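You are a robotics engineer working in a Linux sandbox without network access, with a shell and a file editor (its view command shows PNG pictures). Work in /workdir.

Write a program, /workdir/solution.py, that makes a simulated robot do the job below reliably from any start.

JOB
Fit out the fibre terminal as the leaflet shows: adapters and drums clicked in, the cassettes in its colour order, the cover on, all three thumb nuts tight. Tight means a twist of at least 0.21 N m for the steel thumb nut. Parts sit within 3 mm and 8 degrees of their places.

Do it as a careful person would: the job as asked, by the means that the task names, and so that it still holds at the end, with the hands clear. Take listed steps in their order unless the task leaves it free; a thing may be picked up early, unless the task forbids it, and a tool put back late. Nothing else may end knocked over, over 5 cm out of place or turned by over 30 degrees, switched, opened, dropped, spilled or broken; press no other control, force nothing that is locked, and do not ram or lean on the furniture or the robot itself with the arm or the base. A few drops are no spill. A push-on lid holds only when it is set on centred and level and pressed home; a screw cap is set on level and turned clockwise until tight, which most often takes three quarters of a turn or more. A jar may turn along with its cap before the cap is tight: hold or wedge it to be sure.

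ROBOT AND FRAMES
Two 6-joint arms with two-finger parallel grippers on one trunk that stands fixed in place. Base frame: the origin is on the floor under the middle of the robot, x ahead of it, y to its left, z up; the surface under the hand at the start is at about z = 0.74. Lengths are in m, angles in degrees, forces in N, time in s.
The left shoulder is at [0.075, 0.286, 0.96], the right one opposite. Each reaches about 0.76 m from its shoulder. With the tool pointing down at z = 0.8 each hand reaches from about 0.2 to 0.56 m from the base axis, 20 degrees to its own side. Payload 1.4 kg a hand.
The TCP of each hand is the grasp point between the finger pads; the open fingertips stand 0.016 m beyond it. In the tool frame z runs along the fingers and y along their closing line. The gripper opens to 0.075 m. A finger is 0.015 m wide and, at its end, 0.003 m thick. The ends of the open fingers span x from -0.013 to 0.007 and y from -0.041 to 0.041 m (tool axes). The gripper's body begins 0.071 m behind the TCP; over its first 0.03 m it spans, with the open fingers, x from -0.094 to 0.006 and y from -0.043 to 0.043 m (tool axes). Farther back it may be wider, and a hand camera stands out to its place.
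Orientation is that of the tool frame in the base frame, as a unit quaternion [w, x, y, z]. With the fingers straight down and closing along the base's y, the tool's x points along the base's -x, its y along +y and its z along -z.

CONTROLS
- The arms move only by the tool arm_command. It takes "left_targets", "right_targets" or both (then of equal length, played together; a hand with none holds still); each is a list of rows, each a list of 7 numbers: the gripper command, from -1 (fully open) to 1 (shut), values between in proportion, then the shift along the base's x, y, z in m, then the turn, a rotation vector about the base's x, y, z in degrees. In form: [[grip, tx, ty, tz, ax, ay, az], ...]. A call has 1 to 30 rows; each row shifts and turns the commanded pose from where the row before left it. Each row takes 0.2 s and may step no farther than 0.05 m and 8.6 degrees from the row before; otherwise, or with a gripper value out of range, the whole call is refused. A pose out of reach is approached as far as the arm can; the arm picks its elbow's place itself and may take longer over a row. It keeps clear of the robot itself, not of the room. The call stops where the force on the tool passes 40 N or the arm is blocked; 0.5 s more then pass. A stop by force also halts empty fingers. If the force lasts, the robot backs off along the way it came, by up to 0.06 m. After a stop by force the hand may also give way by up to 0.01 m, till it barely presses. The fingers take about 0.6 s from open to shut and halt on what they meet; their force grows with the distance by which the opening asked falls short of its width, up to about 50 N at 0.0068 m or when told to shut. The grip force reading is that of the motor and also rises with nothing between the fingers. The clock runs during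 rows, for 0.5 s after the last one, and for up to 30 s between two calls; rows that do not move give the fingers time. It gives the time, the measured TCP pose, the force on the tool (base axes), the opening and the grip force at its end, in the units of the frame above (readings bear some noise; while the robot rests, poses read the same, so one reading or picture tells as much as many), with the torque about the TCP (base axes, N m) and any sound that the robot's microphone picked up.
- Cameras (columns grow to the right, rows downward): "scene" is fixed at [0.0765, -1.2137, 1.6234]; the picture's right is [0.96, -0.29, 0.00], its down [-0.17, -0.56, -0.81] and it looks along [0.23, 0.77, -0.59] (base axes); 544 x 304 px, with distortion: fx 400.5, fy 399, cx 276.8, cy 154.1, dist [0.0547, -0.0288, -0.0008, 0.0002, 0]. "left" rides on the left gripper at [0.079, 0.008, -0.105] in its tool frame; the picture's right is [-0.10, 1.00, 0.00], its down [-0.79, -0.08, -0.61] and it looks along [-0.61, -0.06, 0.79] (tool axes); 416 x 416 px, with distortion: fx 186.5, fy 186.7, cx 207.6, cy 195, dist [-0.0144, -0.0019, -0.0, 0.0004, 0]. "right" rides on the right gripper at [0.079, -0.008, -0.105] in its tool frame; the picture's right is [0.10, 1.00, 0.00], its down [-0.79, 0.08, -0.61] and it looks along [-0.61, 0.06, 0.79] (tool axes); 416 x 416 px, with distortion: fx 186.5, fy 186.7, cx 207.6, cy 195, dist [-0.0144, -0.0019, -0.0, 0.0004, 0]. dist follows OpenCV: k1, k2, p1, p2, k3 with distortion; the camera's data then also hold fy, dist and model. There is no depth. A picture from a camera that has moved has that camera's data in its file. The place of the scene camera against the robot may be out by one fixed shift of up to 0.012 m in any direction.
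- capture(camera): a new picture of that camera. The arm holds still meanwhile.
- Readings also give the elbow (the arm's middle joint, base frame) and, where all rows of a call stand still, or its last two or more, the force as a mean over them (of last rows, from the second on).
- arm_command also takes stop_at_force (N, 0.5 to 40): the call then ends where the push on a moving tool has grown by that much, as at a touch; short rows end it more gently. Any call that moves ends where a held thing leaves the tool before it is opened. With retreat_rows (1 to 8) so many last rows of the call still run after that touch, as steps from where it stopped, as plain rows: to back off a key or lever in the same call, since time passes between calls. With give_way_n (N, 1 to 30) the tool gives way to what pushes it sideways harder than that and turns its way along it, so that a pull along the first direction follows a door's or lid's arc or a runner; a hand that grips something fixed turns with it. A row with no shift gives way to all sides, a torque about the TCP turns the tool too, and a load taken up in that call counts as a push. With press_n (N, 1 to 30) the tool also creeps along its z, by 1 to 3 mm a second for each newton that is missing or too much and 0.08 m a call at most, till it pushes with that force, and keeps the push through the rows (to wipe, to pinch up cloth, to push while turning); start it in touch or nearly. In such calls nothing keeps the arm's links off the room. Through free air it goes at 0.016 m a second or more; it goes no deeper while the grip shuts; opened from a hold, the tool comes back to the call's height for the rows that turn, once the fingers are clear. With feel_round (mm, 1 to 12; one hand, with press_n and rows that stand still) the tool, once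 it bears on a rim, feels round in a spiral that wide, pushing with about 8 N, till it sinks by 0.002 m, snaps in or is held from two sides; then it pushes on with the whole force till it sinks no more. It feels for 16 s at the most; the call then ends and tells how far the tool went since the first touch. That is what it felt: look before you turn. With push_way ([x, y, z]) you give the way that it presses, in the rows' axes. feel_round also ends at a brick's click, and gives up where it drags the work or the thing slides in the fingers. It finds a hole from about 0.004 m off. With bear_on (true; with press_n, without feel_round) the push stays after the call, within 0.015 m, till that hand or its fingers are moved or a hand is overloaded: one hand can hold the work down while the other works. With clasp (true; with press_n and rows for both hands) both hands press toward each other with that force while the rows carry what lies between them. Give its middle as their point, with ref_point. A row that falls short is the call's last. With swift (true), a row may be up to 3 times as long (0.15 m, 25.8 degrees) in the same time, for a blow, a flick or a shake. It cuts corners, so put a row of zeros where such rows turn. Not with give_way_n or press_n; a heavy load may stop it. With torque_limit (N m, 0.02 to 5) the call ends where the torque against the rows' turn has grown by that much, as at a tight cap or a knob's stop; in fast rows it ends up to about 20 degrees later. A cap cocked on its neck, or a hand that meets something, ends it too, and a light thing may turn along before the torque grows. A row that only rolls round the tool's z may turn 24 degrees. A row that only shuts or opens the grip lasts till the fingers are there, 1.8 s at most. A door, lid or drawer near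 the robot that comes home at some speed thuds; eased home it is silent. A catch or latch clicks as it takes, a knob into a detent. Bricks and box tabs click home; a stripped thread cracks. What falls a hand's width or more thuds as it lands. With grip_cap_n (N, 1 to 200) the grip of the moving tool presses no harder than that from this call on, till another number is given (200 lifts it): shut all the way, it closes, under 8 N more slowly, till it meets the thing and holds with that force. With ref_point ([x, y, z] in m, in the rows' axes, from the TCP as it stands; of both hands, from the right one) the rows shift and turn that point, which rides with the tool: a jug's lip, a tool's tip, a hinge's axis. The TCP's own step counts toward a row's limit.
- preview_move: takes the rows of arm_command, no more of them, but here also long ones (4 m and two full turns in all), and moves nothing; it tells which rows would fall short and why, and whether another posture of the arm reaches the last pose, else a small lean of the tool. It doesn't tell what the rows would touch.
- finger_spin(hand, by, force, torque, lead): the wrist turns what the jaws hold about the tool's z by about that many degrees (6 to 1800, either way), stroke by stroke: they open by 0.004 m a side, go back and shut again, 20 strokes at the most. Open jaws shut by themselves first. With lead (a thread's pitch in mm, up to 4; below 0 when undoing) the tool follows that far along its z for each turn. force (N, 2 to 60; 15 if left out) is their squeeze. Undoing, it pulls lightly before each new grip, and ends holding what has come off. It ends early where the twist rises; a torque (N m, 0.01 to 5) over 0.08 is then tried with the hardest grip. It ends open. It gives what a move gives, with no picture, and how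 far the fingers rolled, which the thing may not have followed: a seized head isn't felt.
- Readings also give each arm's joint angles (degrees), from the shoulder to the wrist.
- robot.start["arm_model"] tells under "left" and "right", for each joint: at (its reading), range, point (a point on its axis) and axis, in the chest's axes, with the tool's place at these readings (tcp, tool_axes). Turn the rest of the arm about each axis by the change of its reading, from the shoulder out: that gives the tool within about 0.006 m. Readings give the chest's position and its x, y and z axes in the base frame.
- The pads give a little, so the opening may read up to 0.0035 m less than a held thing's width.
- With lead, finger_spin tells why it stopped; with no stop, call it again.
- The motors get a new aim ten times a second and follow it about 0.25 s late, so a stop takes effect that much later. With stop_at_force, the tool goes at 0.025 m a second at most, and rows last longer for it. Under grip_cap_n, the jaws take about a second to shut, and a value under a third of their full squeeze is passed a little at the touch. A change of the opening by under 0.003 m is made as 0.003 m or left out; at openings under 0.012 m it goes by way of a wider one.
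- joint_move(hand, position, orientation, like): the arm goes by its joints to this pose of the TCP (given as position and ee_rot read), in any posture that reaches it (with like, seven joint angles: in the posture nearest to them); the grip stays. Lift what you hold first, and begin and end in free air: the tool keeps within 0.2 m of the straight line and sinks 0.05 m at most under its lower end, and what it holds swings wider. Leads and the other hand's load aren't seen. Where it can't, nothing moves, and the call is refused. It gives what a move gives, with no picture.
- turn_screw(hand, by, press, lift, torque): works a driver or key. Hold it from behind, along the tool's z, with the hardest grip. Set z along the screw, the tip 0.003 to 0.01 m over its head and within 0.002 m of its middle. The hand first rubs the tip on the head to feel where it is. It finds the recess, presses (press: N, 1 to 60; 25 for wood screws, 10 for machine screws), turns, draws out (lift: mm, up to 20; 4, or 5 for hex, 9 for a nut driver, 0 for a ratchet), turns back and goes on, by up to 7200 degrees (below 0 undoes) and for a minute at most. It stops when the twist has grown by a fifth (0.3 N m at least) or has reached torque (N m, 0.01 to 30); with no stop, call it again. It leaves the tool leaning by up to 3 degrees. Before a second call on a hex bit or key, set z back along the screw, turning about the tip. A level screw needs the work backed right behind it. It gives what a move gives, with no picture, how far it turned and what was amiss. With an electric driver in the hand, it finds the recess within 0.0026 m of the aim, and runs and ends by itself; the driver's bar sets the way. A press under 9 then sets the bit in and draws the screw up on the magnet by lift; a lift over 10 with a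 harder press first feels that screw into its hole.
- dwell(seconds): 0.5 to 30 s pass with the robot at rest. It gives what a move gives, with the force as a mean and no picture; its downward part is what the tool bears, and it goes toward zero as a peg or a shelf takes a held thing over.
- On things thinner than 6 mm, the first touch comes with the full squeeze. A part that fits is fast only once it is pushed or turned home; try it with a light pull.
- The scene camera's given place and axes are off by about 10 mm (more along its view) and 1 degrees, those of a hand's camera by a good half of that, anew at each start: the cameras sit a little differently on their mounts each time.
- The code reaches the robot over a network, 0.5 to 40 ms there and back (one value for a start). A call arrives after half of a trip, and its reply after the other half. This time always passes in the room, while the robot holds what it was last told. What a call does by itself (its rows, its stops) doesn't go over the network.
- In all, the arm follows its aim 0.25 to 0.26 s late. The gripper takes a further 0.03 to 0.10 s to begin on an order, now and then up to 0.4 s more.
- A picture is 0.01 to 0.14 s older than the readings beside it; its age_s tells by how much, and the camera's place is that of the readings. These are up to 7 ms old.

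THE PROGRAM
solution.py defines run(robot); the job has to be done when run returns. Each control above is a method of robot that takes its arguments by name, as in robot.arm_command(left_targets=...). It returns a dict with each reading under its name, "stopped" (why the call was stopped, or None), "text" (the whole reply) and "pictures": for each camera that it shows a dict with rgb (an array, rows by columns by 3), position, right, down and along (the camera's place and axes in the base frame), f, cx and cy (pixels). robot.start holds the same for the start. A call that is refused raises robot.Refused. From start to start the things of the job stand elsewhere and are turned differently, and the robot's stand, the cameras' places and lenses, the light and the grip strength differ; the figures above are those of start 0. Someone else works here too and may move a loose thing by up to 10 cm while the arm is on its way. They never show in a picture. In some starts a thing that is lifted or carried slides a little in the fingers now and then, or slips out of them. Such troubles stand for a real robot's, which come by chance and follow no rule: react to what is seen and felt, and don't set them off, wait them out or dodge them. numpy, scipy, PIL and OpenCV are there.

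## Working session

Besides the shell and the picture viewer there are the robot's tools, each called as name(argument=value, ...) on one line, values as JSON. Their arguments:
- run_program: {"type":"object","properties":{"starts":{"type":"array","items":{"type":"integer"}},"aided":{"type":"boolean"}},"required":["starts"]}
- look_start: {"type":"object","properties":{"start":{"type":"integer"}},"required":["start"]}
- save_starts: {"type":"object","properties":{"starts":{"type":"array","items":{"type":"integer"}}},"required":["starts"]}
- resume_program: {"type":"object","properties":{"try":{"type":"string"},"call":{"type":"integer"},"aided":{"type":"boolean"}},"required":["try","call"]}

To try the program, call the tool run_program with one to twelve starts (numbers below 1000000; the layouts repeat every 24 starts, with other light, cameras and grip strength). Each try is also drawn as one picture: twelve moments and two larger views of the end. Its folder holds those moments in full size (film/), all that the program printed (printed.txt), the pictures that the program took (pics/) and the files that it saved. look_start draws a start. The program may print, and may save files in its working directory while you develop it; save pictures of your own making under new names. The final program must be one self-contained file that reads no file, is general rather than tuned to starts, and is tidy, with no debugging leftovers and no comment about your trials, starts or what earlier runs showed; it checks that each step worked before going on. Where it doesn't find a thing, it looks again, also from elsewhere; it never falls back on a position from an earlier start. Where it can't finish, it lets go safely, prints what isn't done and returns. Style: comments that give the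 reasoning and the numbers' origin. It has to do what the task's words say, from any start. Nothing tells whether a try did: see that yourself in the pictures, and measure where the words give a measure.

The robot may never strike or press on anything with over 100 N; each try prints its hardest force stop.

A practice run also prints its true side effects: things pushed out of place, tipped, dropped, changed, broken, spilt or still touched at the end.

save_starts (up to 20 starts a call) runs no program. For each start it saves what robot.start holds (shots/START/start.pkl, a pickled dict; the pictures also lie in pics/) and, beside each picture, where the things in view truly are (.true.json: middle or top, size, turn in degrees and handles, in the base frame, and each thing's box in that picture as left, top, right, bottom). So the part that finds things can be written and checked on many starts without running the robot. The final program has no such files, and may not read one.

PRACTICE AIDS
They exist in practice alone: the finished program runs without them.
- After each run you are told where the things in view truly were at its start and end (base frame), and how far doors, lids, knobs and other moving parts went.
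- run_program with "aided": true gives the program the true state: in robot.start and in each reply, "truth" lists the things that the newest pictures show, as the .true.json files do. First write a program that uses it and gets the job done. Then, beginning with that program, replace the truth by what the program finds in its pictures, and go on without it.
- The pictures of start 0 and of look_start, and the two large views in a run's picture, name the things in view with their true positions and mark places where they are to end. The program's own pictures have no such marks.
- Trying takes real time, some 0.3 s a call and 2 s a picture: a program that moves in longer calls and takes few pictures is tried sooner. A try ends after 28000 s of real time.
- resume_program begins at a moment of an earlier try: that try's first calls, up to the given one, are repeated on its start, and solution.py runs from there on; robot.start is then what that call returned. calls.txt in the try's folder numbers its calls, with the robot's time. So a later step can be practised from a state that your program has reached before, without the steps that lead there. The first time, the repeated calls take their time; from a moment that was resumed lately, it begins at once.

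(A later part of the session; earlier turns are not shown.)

View /workdir/v/a.png

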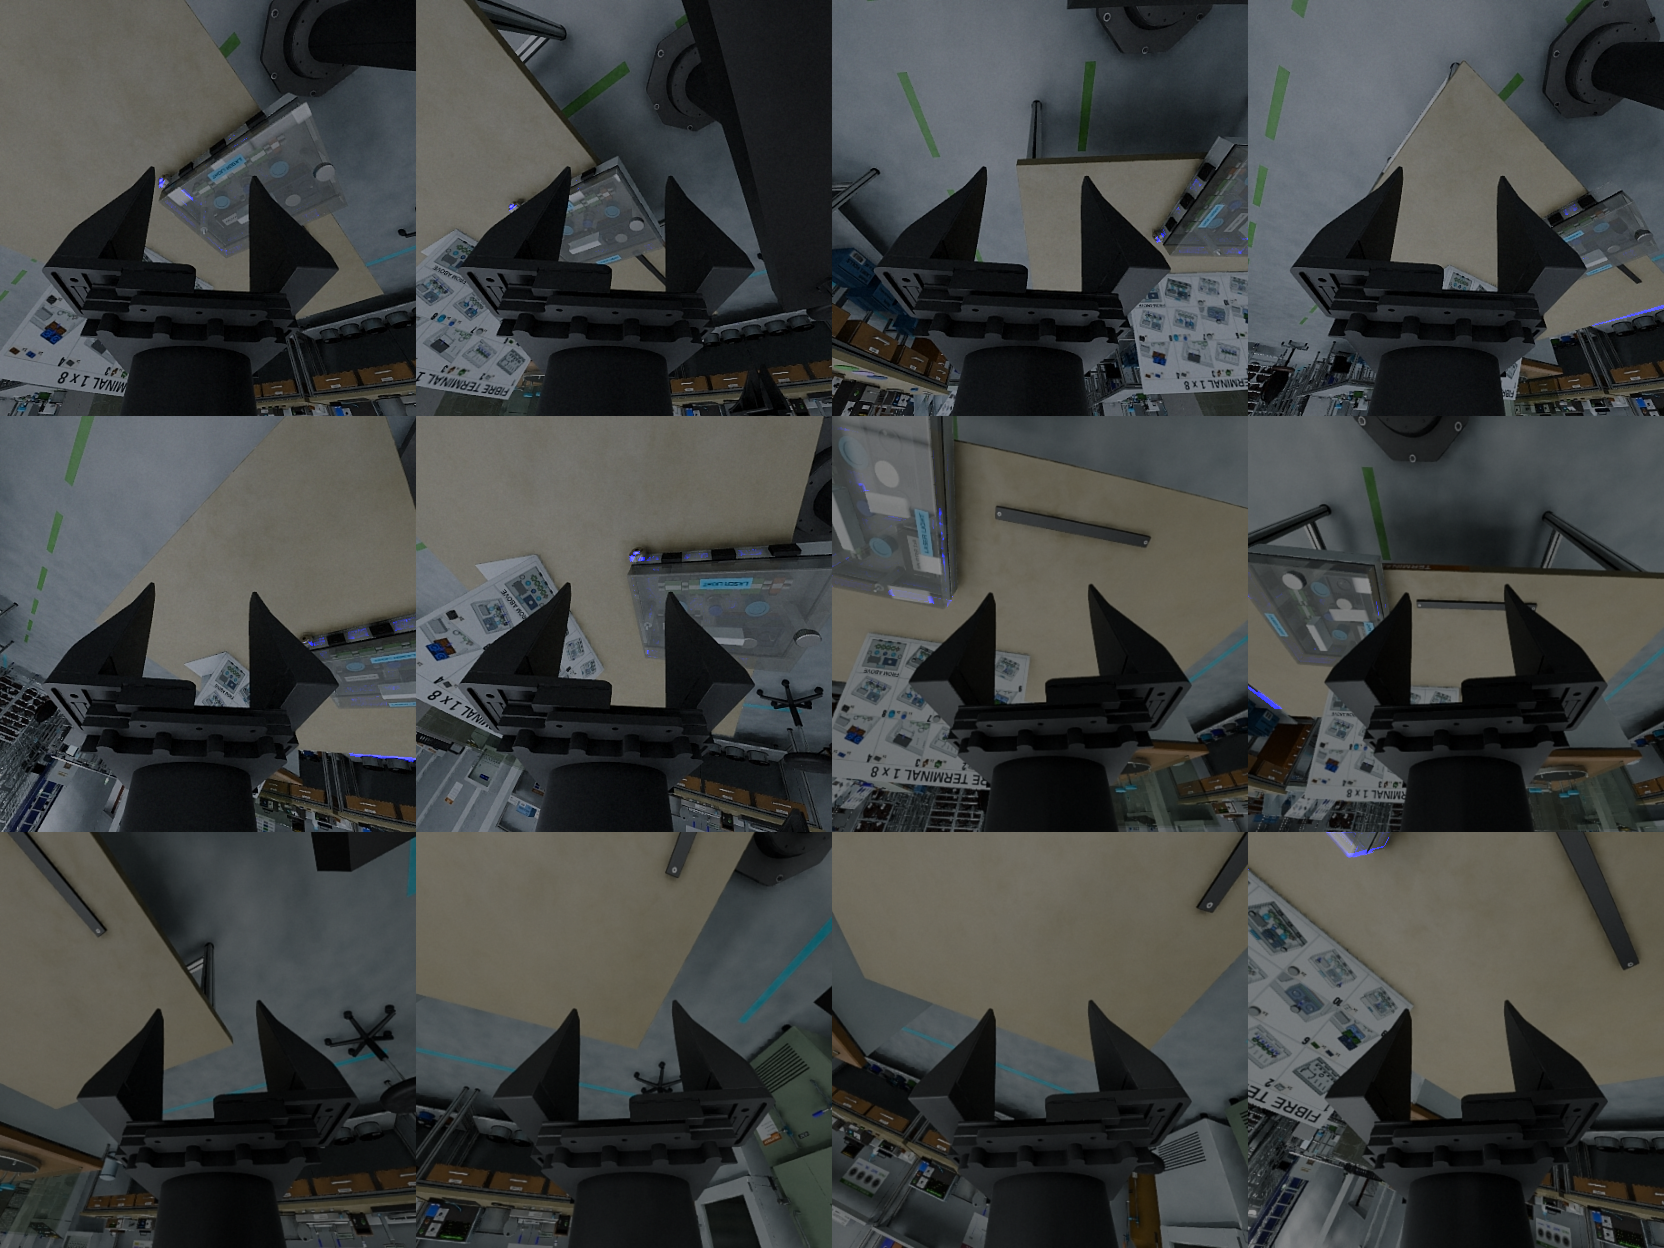

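```bash
cd /workdir; ls; wc -l src/*; cat src/g_hands.py
```

```text
__pycache__
build
dev
final.py
pics
runs
shots
solution.py
src
src_ctx3
start0
v
versions
   193 src/a_base.py
   118 src/b_shapes.py
   274 src/c_parts.py
   521 src/d_vision.py
   255 src/e_arm.py
   471 src/f_bench.py
   609 src/g_hands.py
   673 src/h_plan.py
  3114 total


# ---------------------------------------------------------------- handling

Grip = namedtuple("Grip", "cost arm hold heading blockers")
GAPE, RELEASE = 14, 9  # how much wider than a part the jaws open to take it, and to leave it
# The jaws fix a part but for a slide between the pads and a pitch about their closing line.
# Spreads in level axes at the pads: for fitting a picture, and of what is likely to be the case.
BETWEEN_PADS = np.array([8, 0.4, 8, 0.5 * DEG, 15 * DEG, 1 * DEG])
AS_TAKEN = np.array([3, 0.5, 1.5, 0.3 * DEG, 1.2 * DEG, 0.5 * DEG])
AS_BEFORE = np.array([0.3, 0.2, 0.5, 0.2 * DEG, 1 * DEG, 0.2 * DEG])
SLID = np.array([5, 0.5, 6, 0.3 * DEG, 12 * DEG, 0.5 * DEG])
SEATED = np.array([0.4, 0.4, 5, 2 * DEG, 2 * DEG, 1 * DEG])
TIGHT = 0.38  # N m: the 0.21 asked for, and a margin for the joints' friction
ASIDES = (0, 0, 1.5, -1.5, 3, -3)  # of one landing after another
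OVER_POSTS = 86  # a part's underside at this height clears all of the open housing


def tool_for(grip, pose):
    return pose @ flat(0, 0, grip.heading) @ grip.hold.pose


def tip_height(tool):
    return apply(tool, FINGERTIPS)[..., 2].min(-1)


class Handling(Bench):
    """The motions: take, put down, fit, press, screw, rake and slide."""

    def __init__(self, robot):
        super().__init__(robot)
        self.lost = None  # the part that has just gone missing
        self.housing_in_doubt = False
        self.taken_from = None  # where the part in hand lay
        self.engaged = None  # the seat that it has touched

    # ---- seeing what is at hand

    def refind(self, shot, thing, reach, least=SURE):
        """Take a loose part's pose from this picture. One that is not there is forgotten."""
        if thing.fallen:
            pose, sureness = self.sight_fallen(shot, thing, reach)
        else:
            pose, sureness = self.sight(shot, thing.kind, thing.pose, reach, self.screens(thing))
        DEV('refind', thing.kind.name, DEV.six(step_to(thing.pose, pose)), sureness)  #dbg
        # Shade and blur lower the score, so less will do for a proven part that has kept its place.
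        agrees = thing.proven and sureness > 0.33 + apart(pose, thing.pose) / 150
        if sureness < least and not agrees:
            self.disbelieve(thing, "is not where it was")
        thing.pose = pose if sureness > SURE or agrees else thing.pose

    def disbelieve(self, thing, why, tumbled=False):
        self.mirages += [thing] * thing.kind.small
        self.lose(thing, why, tumbled)

    def lose_sight(self, thing, tumbled=False):
        self.forget(thing)
        self.lost = thing
        if thing.kind.small and (tumbled or thing.fallen):
            self.tumbled.add(thing.kind)

    def lose(self, thing, why, tumbled=False):
        self.lose_sight(thing, tumbled)
        raise Trouble(f"the {thing.kind.name} {why}")

    def refind_neighbours(self, shot, thing):
        """Places from different pictures disagree by up to 15 mm, too much for the fingers' room."""
        for other in self.loose + [self.strip]:
            if other is not thing and not other.fallen and other.gap(thing.kind, thing.pose[None])[0] < 45:
                pose, sureness = self.sight(shot, other.kind, other.pose, 14, self.screens(other))
                if sureness > SURE and apart(pose, thing.pose) > 15:
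                    other.pose = pose
        if self.housing.gap(thing.kind, thing.pose[None])[0] < 45:
            pose = self.sight_housing(shot, 15)
            self.set_housing(self.housing.pose if pose is None else levelled(pose))
        if thing.kind is NUT and not thing.fallen and STRIP.beyond(self.strip.pose, thing.pose[:3, 3]) < 3:
            self.disbelieve(thing, "is only a screw of the strip")

    def check_grip(self, arm, shot):
        """Measure the held part, which may have slid in the fingers or out of them.
        False if the picture should show it and does not."""
        if arm.opening < arm.hold.width - 7:
            self.dropped(arm)
        kind, fresh = arm.thing.kind, arm.seen is None
        core = apply(arm.load, kind.corners / 2 + kind.height / 4 * UP)
        if arm.thing.fallen or (not fresh and shot.shows(core, self.screens()).sum() < 0.7 * shot.shows(core).sum()):
            return True
        pads = frame([0, 0, 8], pointing(0, arm.hold.tilt * DEG).T)
        part = inverse(pads) @ (arm.grip if fresh else arm.seen)
        spread = [step_to(part, nudged(np.eye(4), step) @ part) for step in np.diag(BETWEEN_PADS)]

        def search(xs, zs, pitches):
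            x, z, pitch = mesh(xs, zs, np.multiply(pitches, DEG))
            poses = shot.tool @ pads @ frame(np.c_[x, 0 * x, z], rot(1, pitch)) @ part
            pose, share = shot.search(kind.shape, poses, spread, tries=2)
            change = step_to(np.eye(4), inverse(shot.tool @ pads) @ pose @ inverse(part))
            return share - 0.006 * np.linalg.norm(change[:3]) - 0.002 * abs(change[4]) / DEG, change, pose

        near = search(span(4, 0.7) if fresh else [0], [0], [0])
        far = search(span(12, 1), span(10, 2), span(6, 1.5) if kind is COVER else span(24, 4))
        merit, change, pose = far if far[0] > near[0] + 0.05 else near
        DEV.fit(shot, kind.name, pose, merit, 'grip')  #dbg
        if merit > 0.35:
            sight = (inverse(pads) @ arm.mount)[:3, 3]
            if fresh:  # a part that looks smaller than it is seems too far off, and all seem 0.8 mm too high
                change[:3] += sight * kind.shrink / kind.radius + [0, 0, 0.8]
            step = self.believed(change, kind, sight, AS_TAKEN if fresh else AS_BEFORE)
            DEV('grip', kind.name, arm.opening, DEV.six(change), near[0], far[0], '=>', DEV.six(step))  #dbg
            move = nudged(pads, step) @ inverse(pads)
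            arm.grip, arm.seen = move @ arm.grip, inverse(shot.tool) @ pose if fresh else move @ arm.seen
        else:  #dbg
            DEV('grip unseen', kind.name, arm.opening, near[0], far[0])  #dbg
        arm.thing.pose = arm.load
        return merit > 0.35

    @staticmethod
    def believed(change, kind, sight, usual):
        """The likeliest true step behind one that a picture shows: a usual one or, once in twenty, a slide.

        A picture places a part to 0.5 mm across the line of sight; its distance and tilt
        it judges by the outline, and so the worse the smaller the part is.
        """
        noise = np.diag(np.repeat([0.5, 45 * DEG / kind.radius], 3) ** 2)
        noise[:3, :3] += np.outer(sight, sight) / (sight @ sight) * (0.5 + 15 / kind.radius) ** 2
        options = []
        for spread, odds in ((usual, 1), (SLID, 0.05)):
            total = noise + np.diag(spread ** 2)
            pull = np.linalg.solve(total, change)
            options.append((change @ pull + np.linalg.slogdet(total)[1] - 2 * np.log(odds), spread ** 2 * pull))
        return min(options, key=lambda option: option[0])[1]

    def dropped(self, arm):
        thing = arm.thing
        thing.pose, arm.thing, arm.weight = arm.load, None, 0.0
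        self.lose(thing, "has left the fingers", tumbled=True)

    def check_housing(self, shot, reach, others=()):
        """Take the housing's pose as this arm sees it, so that the arm's own errors drop out."""
        pose = self.sight_housing(shot, reach, others)
        if pose is None:
            self.housing_in_doubt = True
            raise Trouble("the housing is not where it was")
        self.set_housing(pose)

    def observe(self, arm, reach):
        """Measure the held part and the housing in one picture."""
        shot = self.look(arm)
        if not self.check_grip(arm, shot):
            raise Trouble(f"the {arm.thing.kind.name} does not sit well in the fingers")
        self.check_housing(shot, reach, [(arm.thing.kind.shape, arm.load)])
        DEV.truly(self, arm)  #dbg

    # ---- taking and putting down

    def take(self, thing, grip):
        arm, hold, kind = grip.arm, grip.hold, thing.kind
        opening = min(hold.width + GAPE, WIDEST)
        near = kind.height - hold.tip + 5
        self.travel(arm, raised(tool_for(grip, thing.pose), near + 40), opening)
        for reach in (24, 6):
            shot, before = self.look(arm), thing.pose
            self.refind(shot, thing, reach, -1 if thing.proven and reach == 6 else SURE)
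            if reach > 6:
                self.refind_neighbours(shot, thing)
            elif hold.tilt > 35:  # in so flat a view, 2 mm of height look like 10 of distance
                thing.pose = before
            # A round part, or one turned by half a turn, may come back with another heading.
            grip = grip._replace(heading=grip.heading + self.same_heading(kind, before, thing.pose))
            tool = tool_for(grip, thing.pose)
            if arm.leeway(tool) < -4 or self.clearance(arm, tool[None], opening, self.obstacles(), thing)[0] < -2:
                raise Trouble(f"the {kind.name} cannot be taken as planned")
            arm.settle(raised(tool, near), (1.5, 1.5, 2.5), 3)
        # The fingertips feel for the table, or the cover's top, which pictures place less well.
        ground = thing.pose[2, 3] + LID if kind is COVER else thing.ground
        gap, error = tip_height(tool) - ground, 0
        sunk = raised(tool, -gap)
        if gap < 3 or (gap < 25 and self.clearance(arm, sunk[None], opening, self.obstacles(thing))[0] > -1):
            arm.touch(raised(sunk, -1))
            error = np.clip(tip_height(arm.tool) - ground + 0.5, -7, 7)
        if gap > 0.6:
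            arm.settle(raised(tool, error), (2, 2, 1), 3)
        part = raised(thing.pose @ flat(0, 0, grip.heading), error)
        self.grasp(arm, thing, hold, part)
        DEV('took', kind.name, 'error', error, arm.opening, DEV.six(step_to(inverse(hold.pose), arm.grip)))  #dbg
        self.lift(arm)
        if not self.check_grip(arm, self.look(arm)):
            raise Trouble(f"the {kind.name} does not sit well in the fingers")

    def lift(self, arm):
        """Raise a part by 35 mm. The soft arm trails by up to 10, at full stretch by 20;
        with the housing in tow by 25, and by more on something fixed."""
        start = arm.goal
        with contextlib.suppress(Stopped):
            arm.line(raised(start, 35))
        DEV('lifted', arm.thing.kind.name, arm.tool[2, 3] - start[2, 3])  #dbg
        near = self.housing.gap(arm.thing.kind, self.taken_from[None])[0] < 12
        if arm.tool[2, 3] - start[2, 3] < (17 if near else 8):
            thing, self.housing_in_doubt = arm.thing, True
            arm.touch(start, 0)
            self.let_go(arm)
            self.disbelieve(thing, "does not come free")

    @staticmethod
    def same_heading(kind, before, after):
        turn = yaw_of(before) - yaw_of(after)
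        return turn if kind.round else np.pi * np.round(turn / np.pi)

    def grasp(self, arm, thing, hold, part):
        """Shut the jaws on a part at this pose. They centre it and turn it square to them."""
        arm.jaws(SHUT, grip_cap_n=200)
        if abs(arm.opening - hold.width + 1) > hold.slack:
            arm.jaws(hold.width + GAPE)
            arm.line(raised(arm.goal, 40))
            self.disbelieve(thing, "was not gripped properly", tumbled=True)
        ideal = inverse(hold.pose)
        free = [0, 1, 1, 1, 0, 0] if hold.turn else [1, 0, 1, 0, 1, 0]
        arm.grip = nudged(ideal, step_to(ideal, inverse(arm.tool) @ part) * free)
        if thing.fallen:
            hold.release.width, arm.grip = arm.opening + 1, inverse(hold.release.pose)
        arm.thing, arm.hold, arm.seen = thing, hold.release, None
        thing.held, thing.base, thing.proven = True, None, False
        arm.weight = 3.0 * (thing.kind is COVER)  # the other parts weigh next to nothing
        self.taken_from, self.engaged = levelled(part), None

    def let_go(self, arm, seat=None):
        """Open, on the table or on a seat, and rise clear of the part."""
        thing, arm.weight = arm.thing, 0.0
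        thing.pose, thing.held, arm.thing = levelled(arm.load), False, None
        if seat:
            self.assign(seat, thing)
        arm.jaws(arm.hold.width + (RELEASE if seat else GAPE))
        arm.line(raised(arm.goal, max(thing.kind.height - arm.hold.tip, 0) + 35))

    def put(self, arm, pose):
        """Stand the held part on the table."""
        thing = arm.thing
        self.travel(arm, raised(pose @ inverse(arm.grip), 45))
        self.check_grip(arm, self.look(arm))
        tool = pose @ inverse(arm.grip)
        arm.settle(raised(tool, 12), (3, 3, 3), 2)
        arm.touch(raised(tool, -2), 2)
        self.let_go(arm)
        if thing.fallen:
            return self.lose_sight(thing)
        self.refind(self.look(arm), thing, 12)

    # ---- fitting

    def place_of(self, seat, heading):
        return self.housing.pose @ seat.pose @ flat(0, 0, heading)

    def over(self, seat, grip, height=0.0):
        """The tool pose that has the held part so high over its seat."""
        return raised(self.place_of(seat, grip.heading) @ inverse(grip.arm.grip), height)

    def offset(self, seat, grip):
        return step_to(self.place_of(seat, grip.heading), grip.arm.load)

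    def bring(self, seat, grip):
        """Carry the held part to above the housing, and check that it can go down from there."""
        arm, high = grip.arm, max(OVER_POSTS - seat.pose[2, 3], seat.depth + 22)
        self.travel(arm, self.over(seat, grip, high))
        self.observe(arm, 15)
        tool = self.over(seat, grip)
        room = self.clearance(arm, tool[None], arm.hold.width + RELEASE, self.obstacles(), lean=0.02)[0]
        if arm.leeway(tool) < 0 or room < -2.5:
            DEV('cannot', arm.leeway(tool), room)  #dbg
            raise Trouble(f"the {seat.name} cannot be fitted as it is held")
        arm.settle(self.over(seat, grip, high - 8), (2, 2, 3), 2)

    def land(self, seat, grip, aside=0.0):
        """Measure again from just above the guides, and set the part on them, so far aside
        along the tool's x, which pictures judge least well."""
        def tool(height):
            return self.over(seat, grip, seat.depth + height) @ frame([aside, 0, 0])

        grip.arm.settle(tool(6), tries=2)
        self.observe(grip.arm, 5)
        grip.arm.settle(tool(5), tries=2)
        self.engaged = seat
        grip.arm.touch(tool(-3), 2 if seat.kind is NUT else 3)
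        DEV('landed', DEV.six(self.offset(seat, grip)), 'depth', seat.depth)  #dbg

    def fit(self, seat, grip):
        """Bring the held part to its seat, ease it into the guides, and press it home."""
        arm = grip.arm

        def height():
            return self.offset(seat, grip)[2]

        self.bring(seat, grip)
< truncated lines 316-349 >
...::sense], (2, 1))):
            turn = 0 if arm.thing.kind.round else np.sin(i * np.pi / 2) * min(1.5 * DEG, 1.5 / arm.thing.kind.radius)
            aims.append(arm.aim_for(centre @ flat(0, 0, turn) @ inverse(centre) @ tool, force * way - 3 * UP))
        arm.goal = tool
        arm.play(aims + [arm.aim_for(tool, -3 * UP)])

    def press(self, arm, tool, push):
        """Press with the given force or, without one, harder and harder till it clicks."""
        arm.heard, arm.goal = "", tool
        try:
            for force in [push] if push else (15, 21, 26, 30, 34, 37):
                arm.line(tool, force, stride=12)
                DEV('push', force, (arm.tool - tool)[:3, 3], arm.force, arm.heard)  #dbg
                if "snap" in arm.heard:
                    break
            arm.line(tool, 1.5, stride=25)
        except Trouble:
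            DEV('press stopped', sys.exc_info()[1], arm.heard)  #dbg
            if arm.thing and arm.opening < arm.hold.width - 7:
                self.dropped(arm)
        return bool(push) or "snap" in arm.heard

    def on_seat(self, shot, seat):
        """How far off its seat a picture shows a part, and the share of its edges that agree."""
        thing = seat.thing
        others = self.screens(thing) + [(HOUSING.shape, self.housing.pose)]
        heights = np.arange(-1, seat.depth + 2)[:, None]
        pose, share = shot.search(seat.kind.shape, raised(thing.pose, heights), SEATED, others)
        DEV.fit(shot, seat.kind.name, pose, share, 'seated')  #dbg
        return step_to(thing.pose, pose), share

    def seen_seated(self, shot, seat, reach):
        """The share of a seated part's edges that a picture shows, and its height; None without the housing."""
        pose = self.sight_housing(shot, reach)
        if pose is not None:
            self.set_housing(pose)
            miss, share = self.on_seat(shot, seat)
            DEV('INSPECT', seat.name, DEV.six(miss), share)  #dbg
            self.set_housing(levelled(pose))
            return share, miss[2]

    def inspect(self, arm, seat):
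        """Check that a part sits on its seat, if need be from two more sides; it is fast if it is also right down.

        Seated parts show over 0.6 of their edges, tipped ones under 0.45.
        """
        seat.fast, seen = False, None
        for turn in (None, 50, -50):
            shot = self.look(arm) if turn is None else self.look_at(arm, seat.thing.pose[:3, 3], 190, turn)
            seen = self.seen_seated(shot, seat, 7.5 if turn is None else 15) or seen
            if seen and seen[0] > 0.53:
                seat.fast = seen[1] < 2.5
                return
        if seen is None:
            self.housing_in_doubt = True
            raise Trouble("the housing is not where it was")
        self.lose(seat.thing, "is not on its seat", tumbled=True)

    def poke(self, seat, arm, tool):
        """Press a part home with the shut fingertips; tool is in the axes of the housing."""
        self.travel(arm, raised(self.housing.pose @ tool, OVER_POSTS - tip_height(tool)), 30)
        self.check_housing(self.look(arm), 15)
        arm.settle(raised(self.housing.pose @ tool, 25), (2, 2, 3), 2)
        self.check_housing(self.look(arm), 5)
        arm.settle(raised(self.housing.pose @ tool, 10), opening=SHUT)
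        arm.touch(self.housing.pose @ tool)
        clicked = self.press(arm, self.housing.pose @ tool, seat.push)
        arm.line(raised(arm.goal, 40), opening=60)
        self.inspect(arm, seat)
        return clicked

    # ---- thumb nuts

    def stroke(self, seat, grip):
        """The headings about the grip's own that are in reach and clear, in clockwise order."""
        headings = grip.heading - span(105, 7.5) * DEG
        tools = self.place_of(seat, headings) @ grip.hold.pose
        room = self.clearance(grip.arm, tools, grip.hold.width + GAPE, self.obstacles(seat.thing))
        bad = (grip.arm.access(tools) < 6) | (room < -0.5)
        middle = len(headings) // 2
        bad[middle - 3:middle + 4] = False
        runs = np.cumsum(bad)
        DEV('stroke', headings[(runs == runs[middle]) & ~bad][[0, -1]] / DEG, grip.heading / DEG, grip.hold.tilt)  #dbg
        return headings[(runs == runs[middle]) & ~bad]

    def twirl(self, seat, arm, headings, pose, down=0.0, **options):
        """Turn the whole hand about the stud; pose is the tool's on the seat, at heading zero."""
        tools = self.place_of(seat, headings) @ pose
        arm.goal = tools[-1]
        arm.play([arm.aim_for(tool, -down * UP) for tool in tools], **options)

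    def start_thread(self, seat, grip):
        """Set the held nut on its stud and turn it till a light pull no longer lifts it off.

        A miss tends to cock the nut in the fingers, so after three it is better taken anew.
        """
        arm, headings = grip.arm, self.stroke(seat, grip)
        headings = headings[np.sort(np.argsort(abs(headings - grip.heading))[:16])]
        first, last = grip._replace(heading=headings[0]), grip._replace(heading=headings[-1])
        self.bring(seat, first)
        for aside in ASIDES[1:4]:
            self.land(seat, first, aside)
            pose = frame([0, 0, seat.depth - 3]) @ inverse(arm.grip) @ frame([aside, 0, 0])
            for force, sense in ((1.2, 1), (2.2, -1), (3, 1)):
                self.wiggle(arm, self.place_of(seat, headings[0]) @ pose, force, sense)
                DEV('wiggled', DEV.six(self.offset(seat, first)))  #dbg
                if self.offset(seat, first)[2] < seat.depth - 1.5:  # the stud's tip goes 2 mm into the hole
                    break
            if self.offset(seat, first)[2] < 1.5:  # it has slid off the stud
                arm.line(raised(arm.goal, 12))
                continue
            self.twirl(seat, arm, headings, pose, 3)
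            DEV('turned', DEV.six(self.offset(seat, last)))  #dbg
            if self.threaded(seat, last):
                break
            self.twirl(seat, arm, headings[::-1], raised(pose, 17))
        else:
            raise Trouble(f"the {seat.name} does not take its thread")
        arm.touch(self.over(seat, last, seat.depth - 2), 0)
        self.let_go(arm, seat)
        seat.turns = THREAD

    def threaded(self, seat, grip):
        """Whether the held nut stays down under a pull.

        Asking for 14 mm more pulls with 3 to 7 N, which the housing's weight withstands. At full
        stretch, friction alone may keep the hand down, so more is asked for till the force shows.
        """
        for more in (14, 20, 26):
            grip.arm.line(self.over(seat, grip, seat.depth + more))
            self.observe(grip.arm, 5)
            DEV('pulled', DEV.six(self.offset(seat, grip)), grip.arm.force, grip.arm.wrench[:3])  #dbg
            x, y, z = self.offset(seat, grip)[:3]
            if z > seat.depth + 4 or np.hypot(x, y) > 5:
                return False
            if grip.arm.force[2] < -2.5:
                break
        return True

    def screw(self, seat, grip):
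        """Run a nut down, and tighten it.

        On the way down the jaws squeeze so lightly that they slip when the nut arrives.
        """
        arm, hold = grip.arm, grip.hold
        headings, pose, wide = self.stroke(seat, grip), raised(hold.pose, 2), hold.width + 12

        def surround(heading):
            self.travel(arm, raised(self.place_of(seat, heading) @ pose, 40), wide)
            self.follow_nut(self.look(arm), seat, 15)
            arm.settle(self.place_of(seat, heading) @ pose, (1.5, 1.5, 2), 3)

        def turn(headings, squeeze, torque, down=0.0):
            """Whether the twist grew by so much (N m) on the way."""
            arm.jaws(SHUT, grip_cap_n=squeeze)
            if abs(arm.opening - hold.width + 1) > 5:
                arm.jaws(wide)
                self.lose(seat.thing, "is not between the jaws", tumbled=True)
            try:
                if down:
                    arm.line(arm.goal, down, stride=12)
                self.twirl(seat, arm, headings, pose, down, torque_limit=torque)
                if down:
                    arm.line(arm.goal, stride=12)
            except Stopped as stop:
                DEV('turn stopped', stop, yaw_of(inverse(self.place_of(seat, headings[0]) @ pose) @ arm.tool) / DEG)  #dbg
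                return "torque" in str(stop)
            finally:
                DEV('turn', squeeze, arm.opening, arm.moment[2], arm.wrench[[0, 1, 2, 5]])  #dbg
                arm.jaws(wide)
            return False

        surround(headings[0])
        for _ in range(int(seat.turns * 2 * np.pi / np.ptp(headings)) + 1):
            turn(headings, 8, 0.15)
            seat.turns = max(seat.turns - np.ptp(headings) / (2 * np.pi), 0.5)
            if not arm.in_step:
                break
            self.twirl(seat, arm, headings[::-1], pose)
            self.follow_nut(self.look(arm), seat, 5)
            if apart(arm.tool, self.place_of(seat, headings[0]) @ pose) > 3.5:
                arm.settle(self.place_of(seat, headings[0]) @ pose, (1.5, 1.5, 2), 3)
        # One degree a row, or the late stop would add much to the twist. The push keeps
        # the housing from turning along.
        start = grip.heading + 15 * DEG
        surround(start)
        tight = turn(start - np.arange(30) * 1.0 * DEG, 200, TIGHT, 14)
        DEV.nut(self, seat, grip, surround, turn, start, tight)  #dbg
        arm.line(raised(arm.goal, 35))
        self.inspect(arm, seat)
        # Pictures judge a nut's height to 3 mm only, so one that has twice been tight is taken to be down.
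        seat.tries += tight
        seat.fast = tight and (seat.fast or seat.tries > 1)

    def follow_nut(self, shot, seat, reach):
        """The housing may creep under the strokes. Where too little of it shows, it
        will do that the nut is still seen on its place."""
        pose = self.sight_housing(shot, reach)
        if pose is not None:
            self.set_housing(pose)
            DEV('height', DEV.six(self.on_seat(shot, seat)[0])[2])  #dbg
        elif self.on_seat(shot, seat)[1] < 0.5:
            self.housing_in_doubt = True
            raise Trouble("the housing is not where it was")

    # ---- sliding things on the table

    def rake(self, thing, arm, tool, shift):
        """Press the shut fingertips on a part, and draw it along by so much."""
        self.travel(arm, raised(tool, 45), 50)
        point = apply(inverse(thing.pose), apply(tool, TIP[:3, 3]))
        shot, before = self.look(arm), thing.pose
        self.refind(shot, thing, 24, 0.35 if thing.kind is COVER else SURE)  # from aside it hardly shows
        self.refind_neighbours(shot, thing)
        after = thing.pose @ flat(0, 0, self.same_heading(thing.kind, before, thing.pose))
        tool = moved(tool, apply(after, point) - apply(before, point))
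        if self.clearance(arm, raised(tool, 4)[None], SHUT, self.obstacles(thing))[0] < -2:
            raise Trouble(f"the {thing.kind.name} cannot be drawn as planned")
        arm.settle(raised(tool, 14), (2, 2, 3), 3, opening=SHUT)
        length = np.linalg.norm(shift)
        tools = [moved(tool, shift * share - UP) for share in np.linspace(0, 1, int(length / 8) + 2)]
        push = 0.5 * shift / length - UP  # the table rubs with about half the load
        # With its aim 90 mm beyond the tool, the robot takes the arm to be blocked.
        down = min(7 if thing.kind is COVER else 3, 65 / max(arm.give(pose, push) for pose in tools))
        arm.touch(raised(tool, -1), down)
        with contextlib.suppress(Stopped):  # part of the way is a gain too
            arm.play([arm.aim_for(pose, down * push) for pose in tools])
        DEV('raked', thing.kind.name, shift, DEV.six(step_to(tools[-1], arm.tool)))  #dbg
        thing.pose, arm.goal = moved(thing.pose, (arm.tool - tool)[:3, 3] * [1, 1, 0]), arm.tool
        self.lose_sight(thing, tumbled=thing.kind.tall)
        arm.line(raised(arm.goal, 45))

    def slide(self, grip, path):
        """Take the housing by a wall and slide it through these poses."""
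        arm = grip.arm
        self.travel(arm, raised(tool_for(grip, self.housing.pose), OVER_POSTS - 16), grip.hold.width + 20)
        for reach, height in ((15, 26), (5, 0)):
            self.check_housing(self.look(arm), reach)
            if apart(self.housing.pose, path[0]) > 20:
                raise Trouble("the housing has moved")
            arm.settle(raised(tool_for(grip, self.housing.pose), height), (2, 2, 2), 3)
        held, height = inverse(self.housing.pose) @ arm.tool, arm.tool[2, 3]
        try:
            arm.jaws(SHUT, grip_cap_n=200)
            held = inverse(self.housing.pose) @ arm.tool
            if arm.opening < grip.hold.width + 4:
                self.tow(arm, held, path)
        finally:  # however that ended, the pull is eased off and the jaws open before the hand rises
            self.set_housing(levelled(arm.tool @ inverse(held)))
            arm.goal, self.housing_in_doubt = arm.tool, True
            arm.line(raised(arm.goal, min(height - arm.goal[2, 3], 0)))
            arm.jaws(grip.hold.width + 20)
            arm.line(raised(arm.goal, OVER_POSTS - 16))
        self.check_housing(self.look(arm), 25)
        self.set_housing(levelled(self.housing.pose))
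        self.housing_in_doubt = False

    def tow(self, arm, held, path):
        """The housing trails the soft arm by up to 25 mm, and by more only if it has caught.
        At the end, the aim is set beyond by what is still missing."""
        for stage in (path[i:i + 4] for i in range(0, len(path) - 1, 3)):
            now = self.drag(arm, held, stage)
            DEV('towed', misplaced(now, stage[-1]))  #dbg
            if misplaced(now, stage[-1]) > 38:
                raise Trouble("the housing has caught on something")
        goal = path[-1]
        for _ in range(2):
            DEV('slid', DEV.xyw(path[0]), DEV.xyw(path[-1]), DEV.xyw(now), arm.opening, arm.wrench)  #dbg
            further = goal @ inverse(now) @ path[-1]
            if 6 < misplaced(now, path[-1]) < 30 and arm.leeway(further @ held) > -5:
                now, goal = self.drag(arm, held, [goal, further]), further

    def drag(self, arm, held, path):
        """Go through these poses of the housing, and tell where it has got to.
        Friction at its four corners, 4.5 N in all, is in part made up for in advance."""
        feet, aims = HOUSING.corners[::2], []
        for a, b in zip(path, path[1:]):
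            ways = apply(b, feet) - apply(a, feet)
            forces = 2.5 / 4 * ways / (np.linalg.norm(ways, axis=1, keepdims=True) + 1)
            for pose in (between(a, b, share) for share in (1 / 3, 2 / 3, 1)):
                tool = raised(pose, self.housing.pose[2, 3]) @ held
                twist = np.cross(apply(pose, feet) - tool[:3, 3], forces)[:, 2].sum()
                aims.append(arm.aim_for(tool, forces.sum(0), twist))
        arm.play(aims)
        return levelled(arm.tool @ inverse(held))
```

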